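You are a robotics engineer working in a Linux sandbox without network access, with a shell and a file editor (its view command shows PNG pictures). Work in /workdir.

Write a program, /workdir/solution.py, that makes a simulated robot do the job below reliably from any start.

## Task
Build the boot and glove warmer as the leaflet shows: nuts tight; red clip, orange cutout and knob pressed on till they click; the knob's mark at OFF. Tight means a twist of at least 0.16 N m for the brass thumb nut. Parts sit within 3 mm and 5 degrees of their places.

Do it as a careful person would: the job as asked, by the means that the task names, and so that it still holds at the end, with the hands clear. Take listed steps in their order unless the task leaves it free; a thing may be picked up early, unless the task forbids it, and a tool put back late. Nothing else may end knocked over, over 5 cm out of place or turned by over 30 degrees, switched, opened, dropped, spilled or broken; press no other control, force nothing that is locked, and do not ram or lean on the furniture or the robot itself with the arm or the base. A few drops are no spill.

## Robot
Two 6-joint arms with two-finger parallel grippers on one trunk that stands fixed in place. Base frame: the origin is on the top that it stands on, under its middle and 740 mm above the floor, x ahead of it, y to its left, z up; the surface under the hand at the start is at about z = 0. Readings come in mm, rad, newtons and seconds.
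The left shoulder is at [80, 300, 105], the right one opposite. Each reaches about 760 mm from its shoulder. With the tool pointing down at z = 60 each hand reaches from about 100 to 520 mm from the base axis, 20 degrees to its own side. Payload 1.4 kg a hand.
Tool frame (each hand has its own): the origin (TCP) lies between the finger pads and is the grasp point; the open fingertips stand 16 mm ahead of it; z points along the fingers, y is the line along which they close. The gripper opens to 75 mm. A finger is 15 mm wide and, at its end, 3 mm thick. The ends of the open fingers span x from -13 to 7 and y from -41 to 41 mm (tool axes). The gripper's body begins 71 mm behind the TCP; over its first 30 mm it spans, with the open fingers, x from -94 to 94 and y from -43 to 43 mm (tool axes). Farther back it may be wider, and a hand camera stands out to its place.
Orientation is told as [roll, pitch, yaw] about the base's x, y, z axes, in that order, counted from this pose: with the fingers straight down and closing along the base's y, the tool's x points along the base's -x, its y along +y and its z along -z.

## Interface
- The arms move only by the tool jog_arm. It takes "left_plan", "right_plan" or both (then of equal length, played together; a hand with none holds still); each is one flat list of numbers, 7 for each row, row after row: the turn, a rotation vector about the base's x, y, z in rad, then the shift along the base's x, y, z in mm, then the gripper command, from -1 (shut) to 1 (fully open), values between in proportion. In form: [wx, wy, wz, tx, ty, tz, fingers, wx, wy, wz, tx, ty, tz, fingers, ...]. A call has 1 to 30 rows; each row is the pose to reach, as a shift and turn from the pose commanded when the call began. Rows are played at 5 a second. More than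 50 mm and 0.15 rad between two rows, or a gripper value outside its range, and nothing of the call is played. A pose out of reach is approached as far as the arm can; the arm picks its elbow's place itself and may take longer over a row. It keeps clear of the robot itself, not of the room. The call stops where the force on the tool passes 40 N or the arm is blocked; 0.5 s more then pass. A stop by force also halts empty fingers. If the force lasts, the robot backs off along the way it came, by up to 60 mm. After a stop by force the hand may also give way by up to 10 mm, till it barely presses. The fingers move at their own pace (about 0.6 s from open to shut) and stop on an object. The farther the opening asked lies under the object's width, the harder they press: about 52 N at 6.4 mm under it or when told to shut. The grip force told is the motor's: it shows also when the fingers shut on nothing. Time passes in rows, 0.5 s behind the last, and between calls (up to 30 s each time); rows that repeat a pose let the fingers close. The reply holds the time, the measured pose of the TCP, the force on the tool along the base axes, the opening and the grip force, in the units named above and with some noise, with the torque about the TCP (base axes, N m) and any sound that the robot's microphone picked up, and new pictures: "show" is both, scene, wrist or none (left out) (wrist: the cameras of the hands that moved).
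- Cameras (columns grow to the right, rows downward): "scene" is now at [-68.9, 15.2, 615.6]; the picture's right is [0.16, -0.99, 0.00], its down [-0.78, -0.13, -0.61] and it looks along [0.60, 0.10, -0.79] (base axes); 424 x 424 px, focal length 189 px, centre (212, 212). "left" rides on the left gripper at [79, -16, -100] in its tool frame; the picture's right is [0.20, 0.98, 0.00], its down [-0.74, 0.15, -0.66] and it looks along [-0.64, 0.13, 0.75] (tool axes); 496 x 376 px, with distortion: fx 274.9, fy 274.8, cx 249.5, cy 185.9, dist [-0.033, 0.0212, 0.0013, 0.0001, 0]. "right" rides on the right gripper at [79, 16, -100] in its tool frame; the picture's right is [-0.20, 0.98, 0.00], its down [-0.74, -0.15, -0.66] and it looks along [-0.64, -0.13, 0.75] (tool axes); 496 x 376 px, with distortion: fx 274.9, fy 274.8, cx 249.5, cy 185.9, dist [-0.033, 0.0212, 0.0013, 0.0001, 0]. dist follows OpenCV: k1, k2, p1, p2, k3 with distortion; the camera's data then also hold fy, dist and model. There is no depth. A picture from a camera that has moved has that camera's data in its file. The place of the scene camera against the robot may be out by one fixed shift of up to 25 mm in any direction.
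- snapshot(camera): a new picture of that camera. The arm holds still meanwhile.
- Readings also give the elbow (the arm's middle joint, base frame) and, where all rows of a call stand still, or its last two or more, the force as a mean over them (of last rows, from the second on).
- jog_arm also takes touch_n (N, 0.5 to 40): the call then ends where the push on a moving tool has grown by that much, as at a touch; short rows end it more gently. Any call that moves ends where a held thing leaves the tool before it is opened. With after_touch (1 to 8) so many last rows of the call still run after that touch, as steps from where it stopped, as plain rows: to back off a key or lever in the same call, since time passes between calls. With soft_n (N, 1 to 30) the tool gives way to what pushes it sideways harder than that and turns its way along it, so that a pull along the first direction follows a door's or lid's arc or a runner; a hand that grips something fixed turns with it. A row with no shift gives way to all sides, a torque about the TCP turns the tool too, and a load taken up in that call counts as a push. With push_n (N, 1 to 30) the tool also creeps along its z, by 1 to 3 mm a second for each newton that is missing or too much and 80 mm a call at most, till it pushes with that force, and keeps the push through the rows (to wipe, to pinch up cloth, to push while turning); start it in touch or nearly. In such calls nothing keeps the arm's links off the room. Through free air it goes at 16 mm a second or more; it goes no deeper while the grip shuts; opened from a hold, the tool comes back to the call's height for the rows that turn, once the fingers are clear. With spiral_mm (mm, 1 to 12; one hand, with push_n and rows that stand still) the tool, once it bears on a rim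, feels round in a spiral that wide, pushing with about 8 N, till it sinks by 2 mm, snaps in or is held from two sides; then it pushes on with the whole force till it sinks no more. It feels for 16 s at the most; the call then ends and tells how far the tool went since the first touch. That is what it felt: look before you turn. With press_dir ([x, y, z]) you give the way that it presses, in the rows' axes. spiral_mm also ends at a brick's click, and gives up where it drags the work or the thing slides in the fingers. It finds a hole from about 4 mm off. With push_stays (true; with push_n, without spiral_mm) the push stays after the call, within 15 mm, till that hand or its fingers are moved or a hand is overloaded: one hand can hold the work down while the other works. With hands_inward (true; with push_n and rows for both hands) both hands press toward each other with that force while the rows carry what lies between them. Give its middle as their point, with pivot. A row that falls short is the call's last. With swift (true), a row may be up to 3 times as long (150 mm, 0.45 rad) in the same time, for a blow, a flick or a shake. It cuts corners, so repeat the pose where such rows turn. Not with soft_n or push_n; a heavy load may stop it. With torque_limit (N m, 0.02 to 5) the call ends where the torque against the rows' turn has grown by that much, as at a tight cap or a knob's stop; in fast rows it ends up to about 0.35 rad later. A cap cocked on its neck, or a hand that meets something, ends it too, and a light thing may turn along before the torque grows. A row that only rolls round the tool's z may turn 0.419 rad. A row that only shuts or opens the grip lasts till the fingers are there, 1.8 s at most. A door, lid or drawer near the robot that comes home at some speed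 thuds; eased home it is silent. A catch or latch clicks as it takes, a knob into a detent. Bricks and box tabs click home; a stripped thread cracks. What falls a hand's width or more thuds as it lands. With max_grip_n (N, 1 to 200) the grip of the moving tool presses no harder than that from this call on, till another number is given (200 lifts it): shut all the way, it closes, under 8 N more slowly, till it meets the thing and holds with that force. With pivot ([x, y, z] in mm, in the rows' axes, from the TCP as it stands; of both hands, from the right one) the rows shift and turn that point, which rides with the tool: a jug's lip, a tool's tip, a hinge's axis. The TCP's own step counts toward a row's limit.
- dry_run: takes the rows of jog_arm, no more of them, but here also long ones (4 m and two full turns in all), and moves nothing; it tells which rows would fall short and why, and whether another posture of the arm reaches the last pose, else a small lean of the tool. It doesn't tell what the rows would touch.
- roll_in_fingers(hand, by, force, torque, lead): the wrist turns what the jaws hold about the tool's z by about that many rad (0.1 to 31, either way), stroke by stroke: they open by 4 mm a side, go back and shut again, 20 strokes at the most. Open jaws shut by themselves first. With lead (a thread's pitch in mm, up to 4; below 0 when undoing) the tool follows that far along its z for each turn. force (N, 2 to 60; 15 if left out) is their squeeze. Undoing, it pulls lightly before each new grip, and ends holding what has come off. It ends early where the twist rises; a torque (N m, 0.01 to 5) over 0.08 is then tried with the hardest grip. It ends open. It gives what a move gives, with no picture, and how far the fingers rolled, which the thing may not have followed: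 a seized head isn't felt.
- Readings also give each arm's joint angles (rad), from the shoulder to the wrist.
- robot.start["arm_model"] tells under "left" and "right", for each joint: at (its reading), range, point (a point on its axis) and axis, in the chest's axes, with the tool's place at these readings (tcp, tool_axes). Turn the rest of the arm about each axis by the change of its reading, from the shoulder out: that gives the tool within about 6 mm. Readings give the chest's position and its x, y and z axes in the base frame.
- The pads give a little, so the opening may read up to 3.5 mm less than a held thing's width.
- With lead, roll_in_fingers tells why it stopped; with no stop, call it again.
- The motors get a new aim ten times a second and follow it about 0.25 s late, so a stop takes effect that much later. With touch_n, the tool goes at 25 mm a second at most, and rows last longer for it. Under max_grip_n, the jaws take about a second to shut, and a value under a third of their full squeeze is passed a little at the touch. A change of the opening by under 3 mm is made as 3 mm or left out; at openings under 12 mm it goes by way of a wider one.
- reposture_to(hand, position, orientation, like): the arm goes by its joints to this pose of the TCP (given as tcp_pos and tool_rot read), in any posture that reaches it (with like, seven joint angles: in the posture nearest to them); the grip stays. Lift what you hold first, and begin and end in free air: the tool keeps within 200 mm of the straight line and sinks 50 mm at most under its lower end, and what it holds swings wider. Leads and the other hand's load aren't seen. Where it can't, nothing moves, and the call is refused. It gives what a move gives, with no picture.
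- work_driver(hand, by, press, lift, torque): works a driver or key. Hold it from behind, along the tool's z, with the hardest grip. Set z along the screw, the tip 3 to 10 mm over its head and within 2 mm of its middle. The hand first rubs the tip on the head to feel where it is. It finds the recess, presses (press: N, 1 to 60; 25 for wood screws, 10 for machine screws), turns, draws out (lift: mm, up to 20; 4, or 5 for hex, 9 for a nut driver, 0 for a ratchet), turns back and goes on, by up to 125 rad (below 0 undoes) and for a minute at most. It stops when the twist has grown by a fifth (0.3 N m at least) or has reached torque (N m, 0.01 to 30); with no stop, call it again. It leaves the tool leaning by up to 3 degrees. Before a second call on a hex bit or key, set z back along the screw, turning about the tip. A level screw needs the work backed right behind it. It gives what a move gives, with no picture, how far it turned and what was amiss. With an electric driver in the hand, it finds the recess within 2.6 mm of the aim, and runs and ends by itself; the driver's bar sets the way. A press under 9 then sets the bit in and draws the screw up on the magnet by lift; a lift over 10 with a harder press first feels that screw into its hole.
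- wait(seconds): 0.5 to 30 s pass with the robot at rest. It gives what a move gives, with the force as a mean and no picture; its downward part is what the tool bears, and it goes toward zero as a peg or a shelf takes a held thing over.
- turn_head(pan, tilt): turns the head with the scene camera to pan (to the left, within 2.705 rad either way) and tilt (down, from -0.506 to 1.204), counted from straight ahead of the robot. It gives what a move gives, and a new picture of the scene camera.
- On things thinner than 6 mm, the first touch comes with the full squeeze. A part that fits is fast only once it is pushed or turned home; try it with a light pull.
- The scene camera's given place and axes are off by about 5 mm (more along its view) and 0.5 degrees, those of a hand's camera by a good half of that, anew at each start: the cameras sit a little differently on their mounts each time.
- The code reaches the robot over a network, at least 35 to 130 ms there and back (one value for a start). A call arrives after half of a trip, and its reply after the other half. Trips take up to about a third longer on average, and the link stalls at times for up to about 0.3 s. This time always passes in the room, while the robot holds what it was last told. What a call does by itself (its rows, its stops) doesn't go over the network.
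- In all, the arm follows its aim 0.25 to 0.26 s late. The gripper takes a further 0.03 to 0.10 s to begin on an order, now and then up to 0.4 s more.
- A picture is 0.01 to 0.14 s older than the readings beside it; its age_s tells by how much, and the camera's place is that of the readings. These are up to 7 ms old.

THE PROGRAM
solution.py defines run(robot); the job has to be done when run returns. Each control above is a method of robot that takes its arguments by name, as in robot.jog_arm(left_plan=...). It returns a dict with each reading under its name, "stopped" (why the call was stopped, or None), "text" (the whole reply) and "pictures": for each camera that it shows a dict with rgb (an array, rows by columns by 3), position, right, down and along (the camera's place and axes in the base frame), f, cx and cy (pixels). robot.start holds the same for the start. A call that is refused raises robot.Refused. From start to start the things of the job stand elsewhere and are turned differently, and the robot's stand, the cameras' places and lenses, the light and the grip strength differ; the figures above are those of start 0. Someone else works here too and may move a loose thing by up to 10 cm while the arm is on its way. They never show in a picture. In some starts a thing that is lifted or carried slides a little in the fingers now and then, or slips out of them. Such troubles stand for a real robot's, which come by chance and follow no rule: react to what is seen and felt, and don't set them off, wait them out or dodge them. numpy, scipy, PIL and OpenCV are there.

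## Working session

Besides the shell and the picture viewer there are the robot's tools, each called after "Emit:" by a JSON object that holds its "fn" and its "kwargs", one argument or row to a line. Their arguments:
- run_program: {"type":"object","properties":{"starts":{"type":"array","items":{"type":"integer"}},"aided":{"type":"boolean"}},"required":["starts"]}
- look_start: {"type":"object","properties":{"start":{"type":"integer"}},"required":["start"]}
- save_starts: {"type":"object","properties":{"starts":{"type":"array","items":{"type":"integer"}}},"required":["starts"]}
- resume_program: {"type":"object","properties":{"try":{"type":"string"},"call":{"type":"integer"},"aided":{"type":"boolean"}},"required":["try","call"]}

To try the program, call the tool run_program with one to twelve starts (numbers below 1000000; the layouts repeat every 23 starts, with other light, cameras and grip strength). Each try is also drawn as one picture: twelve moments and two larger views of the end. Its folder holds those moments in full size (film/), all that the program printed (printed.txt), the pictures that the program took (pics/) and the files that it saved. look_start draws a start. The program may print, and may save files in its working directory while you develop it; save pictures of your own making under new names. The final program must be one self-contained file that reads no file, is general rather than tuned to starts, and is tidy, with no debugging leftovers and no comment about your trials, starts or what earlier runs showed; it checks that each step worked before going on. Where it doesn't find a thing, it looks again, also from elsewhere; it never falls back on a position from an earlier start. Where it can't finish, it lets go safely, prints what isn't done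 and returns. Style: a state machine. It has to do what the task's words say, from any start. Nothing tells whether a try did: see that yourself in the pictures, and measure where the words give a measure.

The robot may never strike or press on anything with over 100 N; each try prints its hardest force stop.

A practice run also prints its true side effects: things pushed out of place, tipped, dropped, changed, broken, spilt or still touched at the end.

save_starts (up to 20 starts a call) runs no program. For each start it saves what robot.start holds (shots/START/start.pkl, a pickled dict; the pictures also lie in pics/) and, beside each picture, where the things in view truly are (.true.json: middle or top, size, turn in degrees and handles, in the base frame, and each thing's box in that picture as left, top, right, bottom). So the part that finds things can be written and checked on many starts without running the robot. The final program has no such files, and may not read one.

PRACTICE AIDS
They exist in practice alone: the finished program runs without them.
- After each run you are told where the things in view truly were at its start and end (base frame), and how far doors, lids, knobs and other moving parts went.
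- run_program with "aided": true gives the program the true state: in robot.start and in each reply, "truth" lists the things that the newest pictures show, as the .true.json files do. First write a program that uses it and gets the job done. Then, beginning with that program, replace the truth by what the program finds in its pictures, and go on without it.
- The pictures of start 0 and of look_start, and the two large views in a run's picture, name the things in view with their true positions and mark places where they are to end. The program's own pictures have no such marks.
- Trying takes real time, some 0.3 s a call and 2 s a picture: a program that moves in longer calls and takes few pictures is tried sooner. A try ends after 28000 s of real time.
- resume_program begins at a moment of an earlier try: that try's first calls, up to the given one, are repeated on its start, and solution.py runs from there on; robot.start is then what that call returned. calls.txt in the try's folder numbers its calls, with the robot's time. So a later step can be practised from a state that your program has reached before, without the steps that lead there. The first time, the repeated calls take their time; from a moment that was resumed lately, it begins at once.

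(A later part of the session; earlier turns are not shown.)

```bash
cd /workdir && cat src/f_bench.py src/c_models.py
```

```text
# ---------------------------------------------------------------- the arms and the room they have

STIFFNESS = np.array([80, 80, 80, 10, 10, 10]) * 1000.0


class Arm:
    """An arm's readings, what it was last told, the postures it has refused, and its geometry in the board's frame."""

    def __init__(self, hand, reading):
        self.hand, self.cal, self.q = hand, None, None
        self.drift, self.bias = np.zeros(6), np.zeros(6)
        self.read(reading)
        self.aim, self.adrift, self.asked, self.barred = self.q, True, WIDEST, []
        self.part, self.hold, self.width, self.belief = None, None, 0.0, None
        picture = reading["pictures"][hand]
        self.mount = inv(forward(hand, self.q)) @ camera_of(picture)
        self.lens = View(picture, HERE, tool=inv(self.mount), opening=WIDEST)

    def read(self, reading):
        tool = Rotation.from_euler("xyz", reading[f"{self.hand}_tool_rot"]).as_matrix() @ DOWN
        q = inverse(self.hand, pose(reading[f"{self.hand}_tcp_pos"], tool))
        if self.q is not None:
            self.drift = np.clip(self.drift + (q - self.q) / 0.004, -1, 1)
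        self.q, self.opening = q, reading[f"{self.hand}_gripper_width"]
        self.posture = [float(angle) for angle in reading[f"{self.hand}_joint angles"]]
        self.force, self.moment = (np.array(reading[f"{self.hand}_{name}"], float) for name in ("force", "moment"))

    @property
    def tool(self):
        return self.cal.tool(self.hand, self.q, self.drift)

    @property
    def root(self):
        return carry(self.cal.footing(self.hand), [base_of(self.hand)])[0]

    @property
    def emptied(self):
        """Whether the part that the hand should hold is gone."""
        return self.part is not None and self.opening < self.width - 7

    @property
    def load(self):
        """The balls of the held part, in the tool's frame."""
        return None if self.part is None else riding(self.part.kind, self.hold)

    def tool_at(self, q):
        return self.cal.tool(self.hand, q)

    def joints(self, tool):
        """The readings at which the tool truly has these poses."""
        q = true = inverse(self.hand, inv(self.cal.footing(self.hand)) @ tool)
        for _ in range(3):
            q = true - self.cal.bend(self.hand, q)
        return q

    def balls(self, q, opening, load=None):
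        centres, radii = arm_balls(self.hand, q + self.cal.bend(self.hand, q), opening, load)
        return carry(self.cal.footing(self.hand), centres), radii

    def room(self, q, things, cap, opening=None):
        """How far the arm, with what it holds, keeps from things at these joint angles, up to cap."""
        return clearance(*self.balls(q, opening or self.opening, self.load), things, cap)

    def giving(self, q, force, point):
        """What to add to the joints' aim so that a point on the tool pushes with this force."""
        back = inv(self.cal.footing(self.hand))
        rates = jacobian(self.hand, q + self.cal.bend(self.hand, q), carry(back, [point])[0])
        return (axes(back) @ force) @ rates[..., 3:, :] / STIFFNESS


def riding(kind, hold):
    """A part's balls in the frame in which it has the pose hold."""
    return np.c_[carry(hold, kind.solid.balls[:, :3]), kind.solid.balls[:, 3]]


def leeway(q):
    """How far joint angles are from the nearest end of a joint's range."""
    return np.minimum(q - JOINT_MIN, JOINT_MAX - q).min(-1)


def clearance(centres, radii, things, cap=30.0):
    """For each set of balls, its least distance from the table and the (solid, pose) pairs, up to cap."""
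    least = np.minimum((centres[..., 2] - radii).min(-1), cap)
    lo, hi = (centres - radii[:, None]).min(1) - cap, (centres + radii[:, None]).max(1) + cap
    for solid, T in things:
        corners = carry(T, solid.corners)
        near = np.flatnonzero((lo < corners.max(0)).all(1) & (hi > corners.min(0)).all(1) & (least > 0))
        if len(near):
            local = carry(inv(T), centres[near])
            reach = radii + least[near, None]
            sets, balls = np.nonzero(np.maximum(solid.lo - local, local - solid.hi).max(-1) < reach)
            if len(sets):
                np.minimum.at(least, near[sets], solid.distance(local[sets, balls]) - radii[balls])
    return least


@dataclass(eq=False)
class Part:
    """A part that has been found: its pose, and its step once it is fitted."""
    kind: Kind
    T: np.ndarray
    step: Step = None

    @property
    def middle(self):
        return self.kind.middle_of(self.T)


ROOM = Solid(Box((TABLE[1, 0] + 10, 900), (-1200, 1200), (0, 900)), Box((-900, 900), (720, 1200), (0, 900)),
             Box((-900, 900), (-760, -1200), (0, 900)))


class Bench:
    """What stands on the table, as far as it is known.

    Unseen lists the boxes in which anything may stand; jostled tells that the case may have been pushed unnoticed.
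    """

    def __init__(self, cal, arms):
        self.cal, self.arms = cal, arms
        self.case, self.leaflet, self.parts = HERE, LEAFLET_PLACE, []
        self.unseen, self.jostled = [(Solid(Box(*TABLE.T, (0, 160))), HERE)], False

    @property
    def fitted(self):
        return [part for part in self.parts if part.step]

    @property
    def loose(self):
        return [part for part in self.parts if not part.step and part not in [arm.part for arm in self.arms]]

    @property
    def missing(self):
        return KIT - Counter(part.kind for part in self.parts)

    def seat(self, step):
        return self.case @ step.seat

    def carrier(self, step):
        """The fitted part that takes a step's part; None where the case itself does."""
        return min((part for part in self.fitted if part.kind is step.onto),
                   key=lambda part: norm(at(part.step.seat) - at(step.seat)), default=None)

    def move_case(self, T):
        """Notes that the case, and all that is fitted to it, has slid on the board."""
        T = pose(at(T) * [1, 1, 0], about(Z, heading(axes(T) @ X)))
        for part in self.fitted:
            part.T = T @ inv(self.case) @ part.T
        self.case = T

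    def ground(self):
        return Ground([(BOARD, HERE), (CASE, self.case)] + [(part.kind.solid, part.T) for part in self.fitted])

    def standing(self, without=()):
        """The fixtures and the parts that no hand holds, as (solid, pose) pairs."""
        return [(CASE, self.case), (BOARD, HERE), (PEGS, HERE), (LEAFLET, self.leaflet)] + [
            (part.kind.solid, part.T) for part in self.fitted + self.loose if part not in without]

    def obstacles(self, arm=None, without=()):
        """All that is known to be in a hand's way; for a given arm also the other arm."""
        things = self.standing(without) + [(TRUNK, self.cal.base()), (ROOM, HERE)]
        for other in self.arms if arm else ():
            if other is not arm:
                things.append((Solid(Balls(*other.balls(other.q, other.opening, other.load))), HERE))
        return things


# ---------------------------------------------------------------- routes through free air

JOINT_REACH = np.array([350, 380, 380, 230, 180, 110])


class Router:
    """Finds short ways in joint space that keep an arm, and what it holds, clear of things."""
    MARGIN = 16.0

    def __init__(self, arm, things, rng):
        self.arm, self.things, self.rng = arm, things, rng

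    def room(self, q):
        """The room at each set of joint angles: from the things, and from the robot's berth."""
        balls, berth = self.arm.balls(q, self.arm.opening, self.arm.load), [(BERTH, self.arm.cal.base())]
        return np.stack([clearance(*balls, things, self.MARGIN + 2) for things in (self.things, berth)], -1)

    def route(self, start, goal):
        """The waypoints after start, or None. Near a tight start or goal the margin is eased."""
        ends = np.array([start, goal])
        tight = np.minimum(self.room(ends) - 0.5, self.MARGIN)

        def free(q):
            away = norm((q[:, None] - ends) * JOINT_REACH)[..., None]
            return (self.room(q) >= np.minimum((tight + 0.15 * np.maximum(away - 15, 0)).min(1), self.MARGIN)).all(1)

        def linked(a, b):
            count = int(norm((b - a) * JOINT_REACH) / 12) + 2
            q = np.linspace(a, b, count)
            return free(q[count // 4::max(1, count // 4)]).all() and free(q).all()

        if linked(start, goal):
            return [goal]
        for count, spread in ((70, 0.6), (160, 1.0), (300, 1.6)):
            shares = np.clip(self.rng.uniform(-0.4, 1.4, (4 * count, 1)), 0, 1)
            noise = self.rng.normal(0, [0.2, 0.4, 0.4, 0.4, 0.2, 0.3], (4 * count, 6)) - [0, 0.2, 0.1, 0.1, 0, 0]
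            nodes = start + shares * (goal - start) + noise * spread * self.rng.uniform(0.15, 1, shares.shape)
            nodes = nodes[leeway(nodes) > 0.02]
            nodes = np.vstack([ends, nodes[free(nodes)][:count]])
            lengths = norm((nodes[:, None] - nodes) * JOINT_REACH) + 30
            known = set()
            for _ in range(4 * count):
                before = dijkstra(lengths, indices=1, return_predecessors=True)[1]
                if before[0] < 0:
                    break
                path = [0]
                while path[-1] != 1:
                    path.append(before[path[-1]])
                for a, b in zip(path, path[1:]):
                    if (a, b) not in known and not linked(nodes[a], nodes[b]):
                        lengths[a, b] = lengths[b, a] = 0
                        break
                    known.add((a, b))
                else:
                    return list(nodes[path[1:]])
        return None


# ---------------------------------------------------------------- the fixtures, in the frame of the case's middle

BOARD_TOP = 6.0
FLOOR, RIM, CONSOLE_TOP, GUIDE_TOP, STUD_TOP = 12.0, 66.0, 36.0, 28.0, 88.0
SPINDLE, SOCKET, SHAFT = (0, 62), (54, 5), (-110, 0)
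STUDS = ((0, 108), (0, -108))
HEATER_SLOT, DUST_SLOT, CHARCOAL_SLOT = (5, 12.6), (-36, 6.6), (-72, 8.6)
TABLE, WITHIN_REACH = np.array([[-410, -605], [380, 605]]), np.array([[-380, -605], [300, 605]])


def case_solid():
    pieces = [Box((-130, -80), (-65, 65), (BOARD_TOP, CONSOLE_TOP), "white", fillet=1.0),
              Box((-127, -82), (-60, 60), (CONSOLE_TOP - 0.01, CONSOLE_TOP), "black", solid=False),
              Box((-76, 76), (-126, 126), (BOARD_TOP, FLOOR), "silver", drawn=False),
              Tube(14, (FLOOR, 22), xy=SPINDLE), Tube(3, (22, 56), xy=SPINDLE),
              Tube(11.5, (FLOOR, 22), bore=8.5, xy=SOCKET), Tube(3, (CONSOLE_TOP, 46), xy=SHAFT)]
    for s in (-1, 1):
        pieces += [Box((76 * s, 80 * s), (-120, 120), (BOARD_TOP, RIM), "white", fillet=1.0),
                   Box((-70, 70), (126 * s, 130 * s), (BOARD_TOP, RIM), "white", fillet=1.0)]
        pieces += [Tube(10, (BOARD_TOP, RIM), "white", xy=(70 * s, 120 * t), drawn=False) for t in (-1, 1)]
        for y, half in (HEATER_SLOT, DUST_SLOT, CHARCOAL_SLOT):
            pieces.append(Box((28.6 * s, 31.6 * s), (y - half - 3, y + half + 3), (FLOOR, GUIDE_TOP), "white"))
            pieces += [Box((12.4 * s, 28.6 * s), (y + half * t, y + (half + 3) * t), (FLOOR, GUIDE_TOP), "white")
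                       for t in (-1, 1)]
    for stud in STUDS:
        pieces += [Tube(7, (FLOOR, RIM), xy=stud), Tube(4, (RIM, STUD_TOP), xy=stud)]
    return Solid(*pieces, spacing=3.0)


CASE = case_solid()
BULK = Solid(Box((-80, 80), (-130, 130), (0, RIM)))
BOARD = Solid(Box((-155, 155), (-425, 425), (0, BOARD_TOP), "board"), spacing=8.0)
PEGS = Solid(*[Tube(radius, (BOARD_TOP, 22), "black", xy=(120, y), fillet=1.0)
               for y, radius in ((180, 9.3), (250, 9.3), (320, 12.3), (390, 12.3))])

# The leaflet leans back on its stand; its frame lies under the middle of its lower edge.
LEANING = pose((0, 0, 6), about(Y, rad(30)))
SHEET = Solid(Box((0, 3), (-210, 210), (0, 297), "white"), spacing=10.0)
LEAFLET = Solid(Hull([(x, y, z) for y in (-213, 213) for x, z in ((-5, 0), (-3, 8), (147, 267), (190, 0))]))
LEAFLET_PLACE = pose((174, 0, 0))

# The head's post and the arms' feet, in the base frame, and the berth that the robot wants round the feet.
TRUNK = Solid(Tube(48, (0, 30)), Box((-110, 25), (-30, 30), (0, 700)),
              *[piece for side in (-1, 1) for piece in (Box((22, 96), (198 * side, 402 * side), (0, 22)),
                                                        Tube(58, (0, 140), xy=(60, 300 * side)))])
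BERTH = Solid(*[piece for side in (-1, 1) for piece in (Box((-3, 121), (173 * side, 427 * side), (0, 47)),
                                                        Tube(98, (0, 135), xy=(60, 300 * side)))])


# ---------------------------------------------------------------- the hand

# A finger in sections: tool z, front and back along tool x, thickness.
FINGER = np.array([[16.5, 6.5, -6, 2.8], [-12, 6.5, -25, 6.6], [-48, 7, -58, 23], [-64, 8.5, -94, 24]])
WIDEST = 75.0


def hand_solid(opening):
    pieces = [Hull(list(itertools.product((8.5, -94), (-62, 62), (-63, -100))))]
    for side, k in itertools.product((-1, 1), range(len(FINGER) - 1)):
        pieces.append(Hull([(x, side * (opening / 2 + y), z) for z, front, back, thick in FINGER[k:k + 2]
                            for x in (front, back) for y in (0, thick)]))
    return Solid(*pieces)


@cache
def hand_balls(hand, opening):
    """Rows of centre and radius that fill the hand, in the tool's frame."""
    balls = []
    for z in (15, 11, 7, 2, -3, -9, -15, -22, -30, -39, -49, -58):
        front, back, thick = (np.interp(-z, -FINGER[:, 0], column) for column in FINGER.T[1:])
        count = int((front - back - thick) / max(4.5, 0.7 * thick)) + 2
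        balls += [(x, side * (opening + thick) / 2, z, thick / 2) for side in (-1, 1)
                  for x in np.linspace(back + thick / 2, front - thick / 2, count)]
    half = max(46, opening / 2 + 24)
    balls += [(x, y, -82, 19) for x in (-76, -54, -32, -10) for y in np.linspace(18 - half, half - 18, 4)]
    balls += [(x, y, z, 4) for x in (-91, 6) for y in np.linspace(3 - half, half - 3, 5) for z in (-67, -97)]
    lens, side = np.array([79, -16 * SIDE[hand], -100]), SIDE[hand]
    sides = np.array([[0.2 * side, 0.98, 0], [-0.74, 0.15 * side, -0.66], [-0.64, 0.13 * side, 0.75]])
    balls += [(*(lens + np.array(corner) @ sides), 9)
              for corner in itertools.product((-15, 0, 15), (-15, 0, 15), (-5, -19))]
    balls += [(-44, 0, -122, 44), (-44, 0, -166, 50), (10, -6 * side, -118, 26), (48, -12 * side, -120, 26)]
    return np.array(balls)


def arm_balls(hand, q, opening, load=None):
    """Centres (..., n, 3) and radii of the balls that fill an arm, its hand and a load (balls in the tool's frame)."""
    tool, joints, _ = linkage(hand, q)
    riding = hand_balls(hand, round(opening))
    riding = riding if load is None else np.vstack([riding, load])
    shares = np.array([[0.4, 0.6, 0, 0], [0, 1, 0, 0], [0, 0.75, 0.25, 0], [0, 0.5, 0.5, 0], [0, 0.25, 0.75, 0],
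                       [0, 0, 1, 0]])
    centres = np.concatenate([shares @ joints[..., 1:5, :], carry(tool, riding[:, :3])], -2)
    return centres, np.r_[[50, 70, 60, 55, 50, 48], riding[:, 3]]


# ---------------------------------------------------------------- the parts, each upright on its own origin

UPRIGHT, UPSIDE_DOWN, ON_ITS_SIDE, ON_ITS_END = np.eye(3), about(X, np.pi), about(X, np.pi / 2), about(Y, np.pi / 2)
ALL_ROUND = about(Z, rad(np.arange(0, 360, 15)))
HALF_TURNS = np.array([np.eye(3), about(Z, np.pi), about(X, np.pi), about(Y, np.pi)])


class Kind:
    """A kind of part: its solid, the turns that leave it alike, the ways it can lie and be held.

    A hold is a direction of closing (a turn about the part's z), a width, heights on the part's axis and depths
    in the fingers. The grasps come as an array of tool poses: one row for each way of holding, with its alike copies.
    """

    def __init__(self, name, solid, alike, rests, holds, pitches=np.arange(-135, 136, 7.5)):
        self.name, self.solid, self.rests, self.holds, self.pitches = name, solid, rests, holds, pitches
        self.colour = solid.pieces[0].colour
        self.middle = (solid.lo + solid.hi) / 2
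        self.size = solid.hi - solid.lo
        self.round = isinstance(solid.pieces[0], Tube)
        self.alike = pose(self.middle - alike @ self.middle, alike)

    @cached_property
    def grasps(self):
        """Tool poses in the part's frame, widths and costs."""
        rows = []
        for yaw, width, heights, depths in self.holds:
            for height, depth, pitch in itertools.product(heights, depths, rad(self.pitches)):
                rot = about(Z, yaw) @ about(Y, pitch) @ DOWN
                tool = pose(height * Z - rot @ (-1.5, 0, depth), rot)
                balls = hand_balls("left", round(width + 8))
                if (self.solid.distance(carry(tool, balls[:, :3])) - balls[:, 3]).min() > 2:
                    rows.append((self.alike @ tool, width, 0.03 * depth + 0.1 * heights.index(height)))
        return tuple(np.array(column) for column in zip(*rows))

    def likest(self, T, wanted):
        """Of the poses that look like T, the nearest to the wanted one."""
        if len(self.alike) >= len(ALL_ROUND):
            copies = T @ self.alike[::len(ALL_ROUND)]
            copies = np.array([pose(at(T), aligning(axes(wanted) @ Z, axes(T) @ Z) @ axes(wanted)) for T in copies])
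        else:
            copies = T @ self.alike
        return copies[norm(gap(wanted, copies)[:, :3]).argmin()]

    def middle_of(self, T):
        return carry(T, [self.middle])[..., 0, :]


def block(name, colour, thickness, height, face):
    solid = Solid(Box((-28, 28), (-thickness / 2, thickness / 2), (0, height), colour, fillet=1.0),
                  Box((-24.5, 24.5), (-thickness / 2 - 0.02, thickness / 2 + 0.02), (3.5, height - 3.5), face,
                      drawn=False, solid=False))
    holds = [(0, thickness, [height - 12, height - 6], [6]),
             (np.pi / 2, 56, [height - 12, height / 2], [6, 11, 14, 16])]
    return Kind(name, solid, HALF_TURNS, (UPRIGHT, ON_ITS_SIDE, ON_ITS_END), holds)


def pipe(name, radius, length):
    solid = Solid(Tube(radius + 0.1, (0, length), "white", bore=radius - 3, fillet=0.8), spacing=3.0)
    holds = [(0, 2 * radius, [length - 14, length - 35, length / 2], [2, 10])]
    return Kind(name, solid, np.concatenate([ALL_ROUND, ALL_ROUND @ UPSIDE_DOWN]), (UPRIGHT, ON_ITS_SIDE), holds)


def nozzle(name, colour, radius, dome):
    solid = Solid(Tube(radius, (0, 52), colour, fillet=0.5, dome=dome), Tube(radius - 3.5, (-0.02, 0), solid=False))
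    return Kind(name, solid, ALL_ROUND, (UPRIGHT, ON_ITS_SIDE), [(0, 2 * radius, [27, 18], [2, 9])])


EVERY_WAY = (UPRIGHT, ON_ITS_SIDE, UPSIDE_DOWN)
CUTOUT = Kind("orange cutout", Solid(Tube(8, (0, 30), "orange", fillet=1.5, dome=1.8),
                                     Tube(8.02, (1, 9), "silver", solid=False), spacing=1.5),
              ALL_ROUND, EVERY_WAY, [(0, 16, [22, 26, 15], [8, 11, 13])])
FAN = Kind("fan wheel", Solid(Tube(28, (26.5, 28), "white", bore=20), Tube(28, (0, 1.5), "white"),
                              Tube(8.7, (1.5, 28), "white", bore=3.7), Tube(27, (1.5, 26.5), bore=21, drawn=False)),
           ALL_ROUND, EVERY_WAY, [(0, 56, [16, 21], [6, 11])])
HEATER = block("heater", "copper", 24, 40, "silver")
CLIP = Kind("red clip", Solid(Tube(7.85, (0, 12), "red", fillet=1.1, dome=1.5),
                              Tube(3, (-0.02, 0), "black", solid=False), spacing=1.5),
            ALL_ROUND, EVERY_WAY, [(0, 16, [7, 9], [11, 13])])
DUST_FILTER = block("dust filter", "green", 12, 46, "white")
CHARCOAL_FILTER = block("charcoal filter", "black", 16, 46, "black")
DECK_TOP = RIM + 6
LONG_SOCKETS, SHORT_SOCKETS = ((42, 52), (42, -52)), ((-42, 52), (-42, -52))
DECK = Kind("deck", Solid(Box((-80, 80), (-130, 130), (0, 6), "black"),
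                          Box((-7, 7), (-22, 22), (6, 32), "black", fillet=2.5, drawn=False),
                          *[Tube(20, (6, 26), "blue", bore=16.5, xy=xy, fillet=0.5) for xy in LONG_SOCKETS],
                          *[Tube(17, (6, 26), "yellow", bore=13.5, xy=xy, fillet=0.5) for xy in SHORT_SOCKETS],
                          *[Tube(4.7, (5.99, 6), xy=xy, solid=False) for xy in STUDS], spacing=3.5),
            HALF_TURNS[:1], (UPRIGHT,), [(yaw, 14, [21], [6]) for yaw in (np.pi / 2, -np.pi / 2)],
            np.arange(-45, 46, 7.5))
KNOB_TOP = 19.5
KNOB = Kind("knob", Solid(Tube(13.7, (0, KNOB_TOP), "white", fillet=1.2, dome=1.6),
                          Tube(3, (-0.02, 0), "black", solid=False),
                          Box((1.5, 12), (-1.3, 1.3), (KNOB_TOP, KNOB_TOP + 0.02), "red", drawn=False, solid=False),
                          spacing=2.0),
            HALF_TURNS[:1], EVERY_WAY, [(yaw, 28, [11], [10]) for yaw in rad(np.arange(0, 360, 15))],
            np.arange(-135, 136, 15))
NUT = Kind("thumb nut", Solid(Tube(14.55, (5, 16.2), "brass", bore=4.2, fillet=0.4, dome=0.9),
                              Tube(10, (0, 5), "brass", bore=4.2), spacing=2.0),
           ALL_ROUND, EVERY_WAY, [(0, 30, [10], [10, 13])])
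SHORT_PIPE, LONG_PIPE = pipe("short pipe", 13, 90), pipe("long pipe", 16, 150)
YELLOW_NOZZLE, BLUE_NOZZLE = nozzle("yellow nozzle", "yellow", 17, 15.2), nozzle("blue nozzle", "blue", 20, 16.2)


@dataclass(eq=False)
class Step:
    """A part to fit."""
    kind: Kind
    seat: np.ndarray     # its pose in the case's frame
    depth: float         # how far it goes in
    caught: float        # lower than this over its seat, it has surely found its way in
    push: float          # the hardest push that it is likely to need
    onto: Kind = None    # the kind of part that takes it, where that isn't the case

    @property
    def clicks(self):
        return self.kind in (CUTOUT, CLIP, KNOB)

    @property
    def snug(self):
        """Whether it rubs all the way in, so that drawing it out would lift the case."""
        return self.kind in (SHORT_PIPE, LONG_PIPE)

    @property
    def home(self):
        """How high over its seat a push may leave it."""
        return self.caught if self.kind is NUT else 2.5


STEPS = [Step(CUTOUT, pose((*SOCKET, FLOOR)), 10, 5.5, 36),
         Step(FAN, pose((*SPINDLE, 22)), 34, 14, 8),
         Step(HEATER, pose((0, HEATER_SLOT[0], FLOOR)), 16, 8, 8),
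         Step(CLIP, pose((*SPINDLE, 50)), 6, 3, 36),
         Step(DUST_FILTER, pose((0, DUST_SLOT[0], FLOOR)), 16, 8, 8),
         Step(CHARCOAL_FILTER, pose((0, CHARCOAL_SLOT[0], FLOOR)), 16, 8, 8),
         Step(DECK, pose((0, 0, RIM)), 22, 9, 5),
         Step(KNOB, pose((*SHAFT, CONSOLE_TOP)), 10, 5, 36),
         *[Step(NUT, pose((*xy, DECK_TOP)), 18, 10.5, 3) for xy in STUDS],
         *[Step(SHORT_PIPE, pose((*xy, DECK_TOP)), 20, 16, 32, DECK) for xy in SHORT_SOCKETS],
         *[Step(LONG_PIPE, pose((*xy, DECK_TOP)), 20, 16, 32, DECK) for xy in LONG_SOCKETS],
         *[Step(YELLOW_NOZZLE, pose((*xy, DECK_TOP + 74)), 16, 9, 16, SHORT_PIPE) for xy in SHORT_SOCKETS],
         *[Step(BLUE_NOZZLE, pose((*xy, DECK_TOP + 134)), 16, 9, 16, LONG_PIPE) for xy in LONG_SOCKETS]]
KIT = Counter(step.kind for step in STEPS)
```

```bash
cd /workdir && cat src/d_view.py; cat harness.py
```

```text
# ---------------------------------------------------------------- pictures and edge fitting

def camera_of(picture):
    """The pose of a picture's camera as the robot reads it."""
    u, _, vt = np.linalg.svd(np.array([picture["right"], picture["down"], picture["along"]], float).T)
    return pose(picture["position"], u @ vt)


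def direction_of(normals):
    """Which of eight directions each edge has in a picture."""
    return np.round(heading(normals) * 8 / np.pi).astype(int) % 8


class View:
    """A picture with the pose of its camera; for a hand's camera also the hand and its joint angles."""

    def __init__(self, picture, camera, hand=None, q=None, drift=None, tool=None, opening=0.0):
        self.rgb, self.camera, self.hand, self.q, self.drift = picture["rgb"], camera, hand, q, drift
        self.focal = np.array([picture["f"], picture.get("fy", picture["f"])], float)
        self.centre = np.array([picture["cx"], picture["cy"]], float)
        self.lens = np.array(picture.get("dist", np.zeros(5)), float)
        self.size = np.array(self.rgb.shape[1::-1])
        self.opening, self.fingers = opening, None if tool is None else hand_solid(opening)
        self.tool_in_camera = None if tool is None else inv(camera) @ tool
        self.sighting = None

    @property
    def eye(self):
        return at(self.camera)

    @property
    def tool(self):
        return self.camera @ self.tool_in_camera

    def project(self, points):
        """Pixels of points; those behind the camera or far to its side land outside the picture."""
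        local = (points - self.eye) @ axes(self.camera)
        flat = local[..., :2] / np.maximum(local[..., 2:], np.maximum(norm(local[..., :2])[..., None] / 3, 1e-3))
        x, y, r2 = flat[..., 0], flat[..., 1], (flat ** 2).sum(-1)
        k1, k2, p1, p2, k3 = self.lens
        skew = np.stack([2 * p1 * x * y + p2 * (r2 + 2 * x * x), p1 * (r2 + 2 * y * y) + 2 * p2 * x * y], -1)
        return (flat * (1 + r2 * (k1 + r2 * (k2 + r2 * k3)))[..., None] + skew) * self.focal + self.centre

    def rays(self, pixels):
        pixels = np.asarray(pixels, float)
        flat = cv2.undistortPoints(((pixels - self.centre) / self.focal).reshape(-1, 1, 2), np.eye(3), self.lens)
        return unit(np.c_[flat[:, 0], np.ones(len(flat))] @ axes(self.camera).T).reshape(pixels.shape[:-1] + (3,))

    def on_plane(self, pixels, height):
        rays = self.rays(pixels)
        return self.eye + rays * (height - self.eye[2]) / np.minimum(rays[..., 2:], -1e-3)

    def framed(self, pixels, border=3):
        return ((pixels > border) & (pixels < self.size - 1 - border)).all(-1)

    def shows(self, points, others=()):
        """Which points are in the picture and hidden neither by the hand nor by the other (solid, pose) pairs."""
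        seen = self.framed(self.project(points))
        for solid, T, slack in [(s, T, 0.1) for s, T in others] + (
                [(self.fingers, self.tool, -1.0)] if self.fingers else []):
            if seen.any():
                back = inv(T)
                seen[seen] = ~solid.hides(carry(back, points[seen]), carry(back, [self.eye])[0], slack)
        return seen

    @property
    def grid(self):
        """The middles of the picture's blocks of 2 x 2 pixels."""
        return 2.0 * np.dstack(np.indices(self.size[::-1] // 2)[::-1]) + 0.5

    @cached_property
    def open_to_view(self):
        """For each block, whether it is well clear of the hand."""
        back, rays = inv(self.tool), self.rays(self.grid[::2, ::2])
        hidden = self.fingers.hides(carry(back, self.eye + 400 * rays.reshape(-1, 3)), carry(back, [self.eye])[0], -3.0)
        return ~hidden.reshape(rays.shape[:2]).repeat(2, 0).repeat(2, 1)

    @property
    @lru_cache(6)
    def slopes(self):
        smooth = cv2.GaussianBlur(self.rgb.astype(np.float32), (0, 0), 0.6)
        return cv2.Scharr(smooth, -1, 1, 0, scale=1 / 32), cv2.Scharr(smooth, -1, 0, 1, scale=1 / 32)

    @cached_property
    def grain(self):
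        """The slope that mere noise has in this picture."""
        return max(0.8, float(np.median(np.sqrt((self.slopes[0][::4, ::4] ** 2).mean(-1)))))

    @property
    @lru_cache(1)
    def edge_maps(self):
        """Blurred edge strength for each of eight directions."""
        maps = []
        for angle in np.arange(8) * np.pi / 8:
            across = np.sqrt(((self.slopes[0] * np.cos(angle) + self.slopes[1] * np.sin(angle)) ** 2).mean(-1))
            along = np.sqrt(((self.slopes[1] * np.cos(angle) - self.slopes[0] * np.sin(angle)) ** 2).mean(-1))
            strength = np.clip((across - along - self.grain) / (4 * self.grain), 0, 1).astype(np.float32)
            maps.append(cv2.GaussianBlur(strength, (0, 0), 2.0) - cv2.GaussianBlur(strength, (0, 0), 9.0))
        return np.array(maps)

    def edge_samples(self, solid, T, others=()):
        """Points, pixels and picture normals of a solid's visible edges, with their rates and blurs across them."""
        points, tangents, blurs = solid.edges(carry(inv(T), [self.eye])[0])
        points, tangents = carry(T, points), tangents @ axes(T).T
        seen = self.shows(points, others)
        points, tangents, blurs = points[seen], tangents[seen], blurs[seen]
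        pixels = self.project(points)
        rates = (self.project(points[:, None] + 0.01 * np.eye(3)) - pixels[:, None]) * 100
        along = unit(np.einsum("nk,nkj->nj", tangents, rates))
        normals = np.c_[-along[:, 1], along[:, 0]]
        rates = np.einsum("nkj,nj->nk", rates, normals)
        return points, pixels, normals, rates, blurs * norm(rates)[:, None]

    def outline(self, things, T, others=()):
        """The edge samples of (solid, pose) pairs that share the frame T."""
        placed = [(solid, T @ local) for solid, local in things]
        found = [self.edge_samples(*thing, [*others, *placed[:k], *placed[k + 1:]]) for k, thing in enumerate(placed)]
        return [np.vstack(column) for column in zip(*found)]

    def edge_scores(self, pixels, normals):
        """How well sets of edge samples lie on the picture's edges."""
        spots = np.clip(pixels + 0.5, 0, self.size - 1).astype(int)
        return (self.edge_maps[direction_of(normals), spots[..., 1], spots[..., 0]] * self.framed(pixels, 0)).mean(-1)

    def edge_peaks(self, pixels, normals, reach):
        """Offsets and weights of the three strongest edges across each sample."""
        steps = np.arange(-reach - 0.5, reach + 0.6, 0.5)
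        grid = (pixels[:, None] + normals[:, None] * steps[:, None]).astype(np.float32)
        slope = sum(cv2.remap(s, grid[..., 0], grid[..., 1], cv2.INTER_CUBIC) * normals[:, k, None, None]
                    for k, s in enumerate(self.slopes))
        slope = np.sqrt((slope ** 2).mean(-1))
        before, here, after = slope[:, :-2], slope[:, 1:-1], slope[:, 2:]
        peaks = np.where((here > before) & (here >= after), here, 0)
        offsets = steps[1:-1] + 0.25 * (before - after) / np.minimum(before - 2 * here + after, -1e-6)
        best = np.argsort(-peaks, 1)[:, :3]
        peaks, offsets = np.take_along_axis(peaks, best, 1), np.take_along_axis(offsets, best, 1)
        weights = np.clip((peaks / self.grain - 1.5) / 4, 0, 1) * np.sqrt(peaks / np.maximum(peaks[:, :1], 1e-6))
        return np.where(peaks > 0, offsets, 0), weights


@dataclass
class Fit:
    T: np.ndarray
    info: np.ndarray      # what the pictures tell about a nudge of T
    support: float = 0.0  # share of the edge samples that lie on an edge of the picture
    even: float = 0.0     # the same, but long edges don't outvote short ones that run another way
    count: int = 0


def fit_edges(views, things, T, info, others=(), reaches=(4, 2, 1.5), start=None):
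    """Fits the frame that some (solid, pose) pairs share to the edges in the views.

    T is the expected pose and info the inverse covariance of its nudge. The search begins at start, or at T.
    """
    current = T if start is None else start
    for reach in reaches:
        found = []
        for view in views:
            points, pixels, normals, rates, blurs = view.outline(things, current, others)
            if len(points):
                found.append((np.c_[np.cross(points - at(current), rates), rates], blurs, direction_of(normals),
                              *view.edge_peaks(pixels, normals, reach)))
        if not found:
            return Fit(current, np.zeros((6, 6)))
        rows, blurs, directions, offsets, weights = (np.concatenate(column) for column in zip(*found))
        step, so_far = np.zeros(6), gap(T, current)
        for spread in np.geomspace(reach / 2, max(0.45, reach / 6), 6):
            misses = offsets - (rows @ step)[:, None]
            likely = weights * np.exp(-0.5 * misses ** 2 / (spread ** 2 + blurs ** 2))
            share = likely / (likely.sum(1, keepdims=True) + 0.25) / (1 + (blurs / max(spread, 0.7)) ** 2)
            seen = rows.T @ (rows * share.sum(1, keepdims=True))
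            step = np.linalg.solve(seen + info, rows.T @ (share * offsets).sum(1) - info @ so_far)
        current = nudged(current, step)
    misses = offsets - (rows @ step)[:, None]
    hits = (weights * np.exp(-0.5 * misses ** 2 / (0.5 + blurs ** 2))).max(1)
    even = np.average(hits, weights=1 / (np.bincount(directions)[directions] + 8))
    return Fit(current, seen, float(hits.mean()), float(even), len(rows))


def certainty(turns, shifts, rot=np.eye(3)):
    """Inverse covariance of a nudge from its standard deviations (degrees, mm) along the axes rot."""
    both = np.kron(np.eye(2), rot)
    return both @ np.diag(np.r_[rad(np.broadcast_to(turns, 3)), np.broadcast_to(shifts, 3)] ** -2.0) @ both.T


def lever(arm):
    """Turns a nudge about one point into the same nudge about a point that lies arm further."""
    out = np.eye(6)
    out[3:, :3] = np.cross(np.eye(3), arm).T
    return out


def best_starts(view, things, T, poses, others=(), count=3):
    """Of some poses near T, a few unlike ones in which the things' edges fall best on the picture's."""
    points, _, normals, *_ = view.outline(things, T, others)
    if len(points) < 10:
        return []
    pick = np.linspace(0, len(points) - 1, min(len(points), 150)).astype(int)
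    points, normals = carry(inv(T), points[pick]), normals[pick]
    scores = np.concatenate([view.edge_scores(view.project(carry(some, points)), normals)
                             for some in np.array_split(poses, len(poses) // 1000 + 1)])
    poses = poses[np.argsort(-scores)[:100]]
    pixels, starts = view.project(carry(poses, points)), []
    while len(poses) and len(starts) < count:
        starts.append(poses[0])
        unlike = norm(pixels - pixels[0]).mean(1) > 3.5
        poses, pixels = poses[unlike], pixels[unlike]
    return starts


def scan_camera(view, things, span):
    """Camera poses, turned by up to span pixels, from which the fixtures' edges fall best on the picture's."""
    _, pixels, normals, *_ = view.outline(things, HERE)
    if len(pixels) < 60:
        return []
    pick = np.linspace(0, len(pixels) - 1, min(len(pixels), 350)).astype(int)
    pans = np.stack(np.meshgrid(*[np.arange(-span, span + 1, 3.0)] * 2), -1).reshape(-1, 2) / view.focal
    flat, ranked = (pixels[pick] - view.centre) / view.focal, []
    for roll, zoom in itertools.product(rad([-4, -2, 0, 2, 4]), (0.94, 1, 1.06)):
        rots = turn(np.c_[pans[:, 1], -pans[:, 0], np.full(len(pans), roll)])
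        local = np.c_[flat.mean(0) + (flat - flat.mean(0)) * zoom, np.ones(len(flat))] @ rots
        scores = view.edge_scores(local[..., :2] / local[..., 2:] * view.focal + view.centre, normals[pick])
        ranked.append((scores.max(), pose(view.eye / zoom, axes(view.camera) @ rots[scores.argmax()])))
    return [camera for _, camera in sorted(ranked, key=lambda entry: -entry[0])[:5]]


# ---------------------------------------------------------------- self-calibration

class Calibration:
    """Where the tools and cameras truly are in the board's frame, learnt from the pictures of the case and board.

    For each arm: the joints' zero errors, their give under the arm's weight, their play, the camera's mount and
    the arm's footing. The last three unknowns are the board's heading and place in the base frame.
    """
    ARM_MEAN = np.r_[np.zeros(6), [0, 8e-4, 0.001, 0.005, 0.008, 0], [0.0025, 3e-4, 0, 5e-4, 9e-4, 7e-4], np.zeros(6),
                     [0, -0.016, 0, 0, 0, -1.5]]
    ARM_SPREAD = np.r_[[0.01, 0.01, 0.012, 0.04, 0.035, 0.04], [1e-6, 3e-4, 3e-4, 0.002, 0.002, 1e-6],
                       [7e-4, 3e-4, 3e-4, 5e-4, 5e-4, 5e-4], [0.005] * 3, [2, 2, 3], [0.01, 0.01, 1e-6, 4, 3, 3]]
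    UNMODELLED = np.diag(np.r_[rad([0.08] * 3), [0.35] * 3] ** 2)

    def __init__(self, mounts, board):
        self.mounts, self.sightings = mounts, []
        self.prior = np.r_[self.ARM_MEAN, self.ARM_MEAN, heading(axes(board) @ X), at(board)[:2]]
        self.spread = np.r_[self.ARM_SPREAD, self.ARM_SPREAD, 0.03, 20, 20]
        self.values, self.covariance = self.prior.copy(), np.diag(self.spread ** 2)

    def _own(self, hand, values):
        start = 30 * HANDS.index(hand)
        return np.split((self.values if values is None else values)[..., start:start + 30], 5, -1)

    def base(self, values=None):
        """The robot's base frame."""
        values = self.values if values is None else values
        return inv(pose(values[..., -2:] @ np.eye(2, 3), about(Z, values[..., -3])))

    def footing(self, hand, values=None):
        """The frame in which an arm's kinematics hold."""
        return self.base(values) @ nudged(pose(base_of(hand)), self._own(hand, values)[4]) @ pose(-base_of(hand))

    def bend(self, hand, q, drift=0.0, values=None):
        """What to add to read joint angles to get the true ones; drift is the way that each last moved.

        The shift that the zero errors give the tool at home is made up for, as far as the posture allows.
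        """
        zero, give, play = self._own(hand, values)[:3]
        made_up = shifting(hand, q, at(forward(hand, HOME)) - at(forward(hand, HOME + zero)))
        return zero + made_up + give * weight_torque(hand, q) - play * drift

    def mount(self, hand, values=None):
        error = self._own(hand, values)[3]
        return self.mounts[hand] @ pose(error[..., 3:], turn(error[..., :3]))

    def tool(self, hand, q, drift=0.0, values=None):
        return self.footing(hand, values) @ forward(hand, q + self.bend(hand, q, drift, values))

    def camera(self, hand, q, drift=0.0, values=None):
        return self.tool(hand, q, drift, values) @ self.mount(hand, values)

    def _rates(self, hand, q, drift):
        """The cameras' poses, and how their nudges follow the unknowns."""
        steps = 1e-3 * self.spread
        seen = self.camera(hand, q, drift, (self.values + np.r_[np.zeros((1, len(steps))), np.diag(steps)])[:, None])
        return seen[0], np.moveaxis(gap(seen[:1], seen[1:]), 0, -1) / steps

    def doubt(self, view):
        """Covariance of the nudge of the view's camera."""
        rates = self._rates(view.hand, view.q[None], view.drift[None])[1][0]
        return rates @ self.covariance @ rates.T + self.UNMODELLED

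    def slack(self, view):
        """By how many pixels things may lie off where the view expects them."""
        doubt = self.doubt(view)
        return view.focal[0] * np.sqrt(np.trace(doubt[:3, :3]) + np.trace(doubt[3:, 3:]) / 300 ** 2)

    def sight(self, view, things, others=()):
        """Finds the view's camera from (solid, pose) pairs in the board's frame. Gives a Fit of the camera."""
        expected, slack, to_board = view.camera, self.slack(view), lever(-view.eye)
        info = np.linalg.inv(4 * to_board @ self.doubt(view) @ to_board.T)
        starts = scan_camera(view, things, min(66, 3 * np.ceil(slack))) if slack > 4 else [expected]
        fits = []
        for start in starts:
            moved = expected @ inv(start)
            fits.append(fit_edges([view], things, HERE, info, [(s, moved @ T) for s, T in others],
                                  (7, 4, 2.5, 1.5) if slack > 4 else (4, 2, 1.5), moved))
        if not fits:
            return Fit(expected, np.zeros((6, 6)))
        best = max(fits, key=lambda fit: fit.support)
        return Fit(inv(best.T) @ expected, to_board.T @ best.info @ to_board, best.support, best.even, best.count)

    def learn(self, view, fit):
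        """Adds a sighting and solves for the unknowns again."""
        info = np.linalg.inv(np.linalg.inv(fit.info / 4 + 1e-6 * np.eye(6)) + self.UNMODELLED)
        self.sightings.append((view.hand, view.q, view.drift, fit.T, info))
        for _ in range(2 if len(self.sightings) < 20 else 1):
            normal, pull = np.diag(self.spread ** -2), (self.prior - self.values) / self.spread ** 2
            for hand in HANDS:
                own = [sighting[1:] for sighting in self.sightings if sighting[0] == hand]
                if own:
                    q, drift, seen, info = (np.array(column) for column in zip(*own))
                    expected, rates = self._rates(hand, q, drift)
                    miss = gap(expected, seen)
                    trust = info / (1 + np.einsum("ni,nij,nj->n", miss, info, miss) / 40)[:, None, None] ** 0.5
                    weighted = np.einsum("nik,nij->nkj", rates, trust)
                    normal = normal + np.einsum("nkj,njl->kl", weighted, rates)
                    pull = pull + np.einsum("nkj,nj->k", weighted, miss)
            self.covariance = np.linalg.inv(normal)
            self.values = self.values + self.covariance @ pull
"""Development only: records the calls and the views of a try, and checkpoints."""
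import pickle,time,os,re,sys,glob,traceback,numpy as np,cv2
import core
from core import *
np.set_printoptions(precision=1,suppress=True,linewidth=190)
cv2.setNumThreads(1)
class Tap:
    def __init__(s,robot): s._r=robot;s.fresh=None;s.start=robot.start;s.Refused=robot.Refused;s.n=0;s.truth={};s.note(robot.start);s.clock=0;s.last=None
    def note(s,r):
        for t in r.get('truth') or []:
            old=s.truth.setdefault(t['name'],[])
            old[:]=[o for o in old if np.linalg.norm(np.subtract(o['centre'],t['centre']))>12]+[t]
        if r.get('truth'): s.fresh=r['truth']
    def __getattr__(s,n):
        def f(**k):
            r=getattr(s._r,n)(**k);s.note(r);s.n+=1;s.clock=r.get('clock',s.clock);s.last=r;return r
        return f
def slim(v): return dict(rgb=v.rgb,f=v.focal[0],fy=v.focal[1],cx=v.centre[0],cy=v.centre[1],dist=v.lens,camera=v.camera,hand=v.hand,q=v.q,drift=v.drift,tool=v.tool,opening=v.opening,support=v.sighting.support,count=v.sighting.count)
NAMED={**{'K'+k.name:k for k in KIT},**{f'S{i}':s for i,s in enumerate(STEPS)}}
IDS={id(v):k for k,v in NAMED.items()}
class Pk(pickle.Pickler):
    def persistent_id(s,o): return 'robot' if isinstance(o,Tap) else IDS.get(id(o))
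def save(o,f):
    with open(f,'wb') as h: Pk(h).dump(o)
def restore(f,robot=None):
    with open(f,'rb') as h:
        u=pickle.Unpickler(h);u.persistent_load=lambda k: robot if k=='robot' else NAMED[k];o=u.load()
    if isinstance(o,tuple) and hasattr(o[0],'bench'):
        for a in o[0].rig.arms: a.__dict__.setdefault('barred',[])
    if isinstance(o,tuple) and hasattr(o[0],'bench') and not hasattr(o[0].bench,'jostled') and hasattr(core,'shifting'): convert(o[0])
    return o
def convert(job):
    b=job.bench;b.jostled=False;b.unseen=[];c=job.rig.cal;n=Calibration(c.mounts,HERE)
    c.prior[:60]=n.prior[:60];c.spread=n.spread;job.scout.eyes=job.hands.eyes
    for k in(27,57): c.values[k:k+3]=0
    class W: pass
    for _ in range(4):
        h,q,dr,cam,info=c.sightings.pop();w=W();w.hand,w.q,w.drift=h,q,dr
        c.learn(w,Fit(cam,4*np.linalg.inv(np.linalg.inv(info)-c.UNMODELLED+1e-9*np.eye(6))))
def deg(g): return np.r_[np.degrees(g[:3]),g[3:]]
def sounds(t): return re.findall(r'[^\n]*(?:sound|hear|click|thud)[^\n]*',t)
def tilt(T): return np.degrees(np.arccos(np.clip(-T[2,2],-1,1)))
Plan.__repr__=lambda p:f'{p.part.kind.name} {p.arm.hand} c{p.cost:.1f} w{p.width:.0f} t{tilt(p.source.T@p.grasp):.0f}>{tilt(p.target.T@p.grasp):.0f} {at(p.source.T).round()}>{at(p.target.T).round()} hold{at(inv(p.grasp)).round()}'
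def remarks(r): return [l for l in r['text'].splitlines() if not re.match('left_|right_|clock|chest|head |truth',l)]
core.deg,core.sounds,core.remarks=deg,sounds,remarks
TAP=[None]
def dbg(*a): print(f'{TAP[0].clock:5.0f}',*a)
def keep(view,rig):
    t=TAP[0];d=slim(view);d['parts']=[(p.kind.name,p.T) for p in rig.bench.parts];arm=[a for a in rig.arms if a.hand==view.hand][0]
    d['held']=arm.part and (rig.bench.parts.index(arm.part),arm.hold);d['truth']=getattr(t,'fresh',None);d['leaflet']=rig.bench.leaflet
    d['case']=rig.bench.case
    d['rgb']=cv2.imencode('.png',d['rgb'])[1];os.makedirs('views',exist_ok=True);pickle.dump(d,open(f'views/{t.n}.pkl','wb'))
    if rig.bench.parts: dbg(f'  [view {t.n}]')
def trace(arm,rows,options):
    with open('trace.pkl','ab') as h: pickle.dump((TAP[0].n,sys._getframe(2).f_code.co_name,arm.hand,arm.aim,rows,arm.q,arm.bias,arm.part and arm.part.kind.name,arm.force),h)
def start_no(): return int(re.search(r'start(\d+)',os.getcwd()).group(1))
def session(robot,resume=None,skip=False):
    """Gives (job,state). resume: checkpoint file; skip: take the survey's result from an earlier try."""
    sys.stdout=open('log.txt','w',buffering=1)
    robot=TAP[0]=Tap(robot);core.dbg,core.keep,core.trace=dbg,keep,trace
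    if resume:
        job,name,robot.n=restore(resume,robot);return job,getattr(job,name)
    job=Job(robot)
    f=f'/workdir/ck/{start_no()}.pkl'
    if skip and os.path.exists(f):
        old=restore(f,robot)[0];job.begin();c=job.rig.cal;o=old.rig.cal
        c.values,c.covariance,c.sightings,c.prior=o.values,o.covariance,o.sightings,o.prior
        job.bench.parts,job.bench.leaflet,job.bench.unseen=old.bench.parts,old.bench.leaflet,[];job.searches=2
        for a in job.rig.arms: job.rig.park(a)
        return job,job.choose
    return job,job.begin
def drive(job,state,until=lambda job:False):
    robot=TAP[0];t=time.time()
    try:
        while state:
            name=state.__name__
            if name in('choose','deliver','turn'):
                save((job,name,robot.n),f'ck{robot.n}.pkl');dbg('==',name,'call',robot.n)
                if name=='choose' and until(job): break
            if hasattr(job,'advance'): state=job.advance(state)
            else: state=state()
            if name=='survey' and state.__name__=='choose': os.makedirs('/workdir/ck',exist_ok=True);save((job,'choose',robot.n),f'/workdir/ck/{start_no()}.pkl')
    except Exception: traceback.print_exc(file=sys.stdout)
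    dbg('end; cpu',round(time.process_time()),'real',round(time.time()-t))
def fitted(job): return len(STEPS)-len(job.to_do)
```

```bash
cd /workdir && ls runs | tail -30; ls runs/020_start31 | head -80 | tr '\n' ' '; tail -30 runs/020_start31/log.txt; ls runs/023_start46 | head
```

```text
018_start8
018_start9
019_start24
019_start25
019_start26
019_start27
019_start28
019_start34
019_start37
019_start38
019_start40
019_start41
019_start43
019_start45
020_start25
020_start26
020_start29
020_start30
020_start31
020_start32
020_start33
020_start34
020_start35
020_start37
020_start38
020_start40
021_start25
022_start25
023_start46
023_start47
calls.txt ck103.pkl ck113.pkl ck129.pkl ck138.pkl ck155.pkl ck159.pkl ck176.pkl ck186.pkl ck200.pkl ck209.pkl ck225.pkl ck233.pkl ck240.pkl ck250.pkl ck265.pkl ck274.pkl ck281.pkl ck291.pkl ck305.pkl ck313.pkl ck329.pkl ck338.pkl ck361.pkl ck370.pkl ck388.pkl ck466.pkl ck476.pkl ck492.pkl ck583.pkl ck593.pkl ck615.pkl ck624.pkl ck646.pkl ck654.pkl ck676.pkl ck684.pkl ck70.pkl ck706.pkl ck715.pkl ck732.pkl ck741.pkl ck758.pkl ck767.pkl ck785.pkl ck79.pkl ck794.pkl ck801.pkl ck809.pkl ck826.pkl ck87.pkl ck96.pkl film film.png log.txt pics printed.txt solution.py trace.pkl views  1602   trim [ 0.1 -0.1 -0.3 -2.2 -0.4 -0. ]
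 1604   trim [ 0.1 -0.1 -0.4 -2.  -0.5  0.2]
 1604   closed 38.4 40 [ 0.  -0.   0.4  2.4  0.6 -0.3]
 1606   [view 809]
 1606   hold 0.81 56 [ 0.1 -0.6 -0.1  0.3  0.  -1.2]
 1606 == deliver call 809
 1611   [view 811]
 1611   case 0.0 0 [0. 0. 0. 0. 0. 0.] sight 0.99 49
 1611   under 0.67 86 [-0.2 -0.3 -0.  -0.1 -0.1 -0.1]
 1611   hold 0.81 56 [-0.1  0.6  0.1  0.7  0.1 -0.9]
 1616   [view 814]
 1616   case 0.99 8 [ 0.   0.1 -0.1 -1.2 -0.  -0.3] sight 0.99 52
 1616   under 0.8 63 [-0.4 -0.3  0.  -0.  -0.1 -0.2]
 1616   hold 0.76 56 [ 0.1 -0.9 -0.1  0.2  0.  -0.8]
 1616   hover [-0.6 -1.2  0.1  1.9  0.7 19.7] [0. 0. 0.]
 1619   seek [ 0.7  1.4 -0.  -2.1  2.2  8.3] [ 1.1 -0.6  1.2]
 1621   lower [-0.1 -0.3  0.4  0.5  1.3  1.1] [ 2.5 -0.7  3.6]
 1623   push 4 [-0.3 -0.1  0.5  1.1  1.   0.8] [1.7 0.1 5.3] []
 1625   push 8 [-0.2 -0.   0.4  0.6  0.7  0.3] [ 2.5 -1.1 10.1] []
 1627   push 12 [ 0.1  0.3  0.5  0.5  0.8 -0.3] [ 1.9 -0.7 12.5] []
 1628   push 16 [ 0.2  0.4  0.3  0.8  0.6 -1.4] [ 1.1  0.3 14.8] []
 1630   push 20 [ 0.2  0.3  0.4  0.6  1.1 -2.5] [-0.1 -0.1 17.1] []
 1632   eased [-0.  -0.5  0.3  2.6  0.3  1.1] [ 4.2 -0.8  4. ]
 1635   [view 826]
 1635   case 0.99 16 [ 0.   0.1 -0.1 -0.7 -0.  -0.2] sight 0.99 60
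 1635   under 0.88 47 [-0.1  0.7  0.   0.  -0.1 -0.2]
 1635   seating 0.83 72 [ 0.7  0.4 -0.   0.1 -0.3  1.3]
Fitted the blue nozzle.
 1635 == choose call 826
 1640 end; cpu 201 real 3546
calls.txt
film
film.png
pics
printed.txt
solution.py
```

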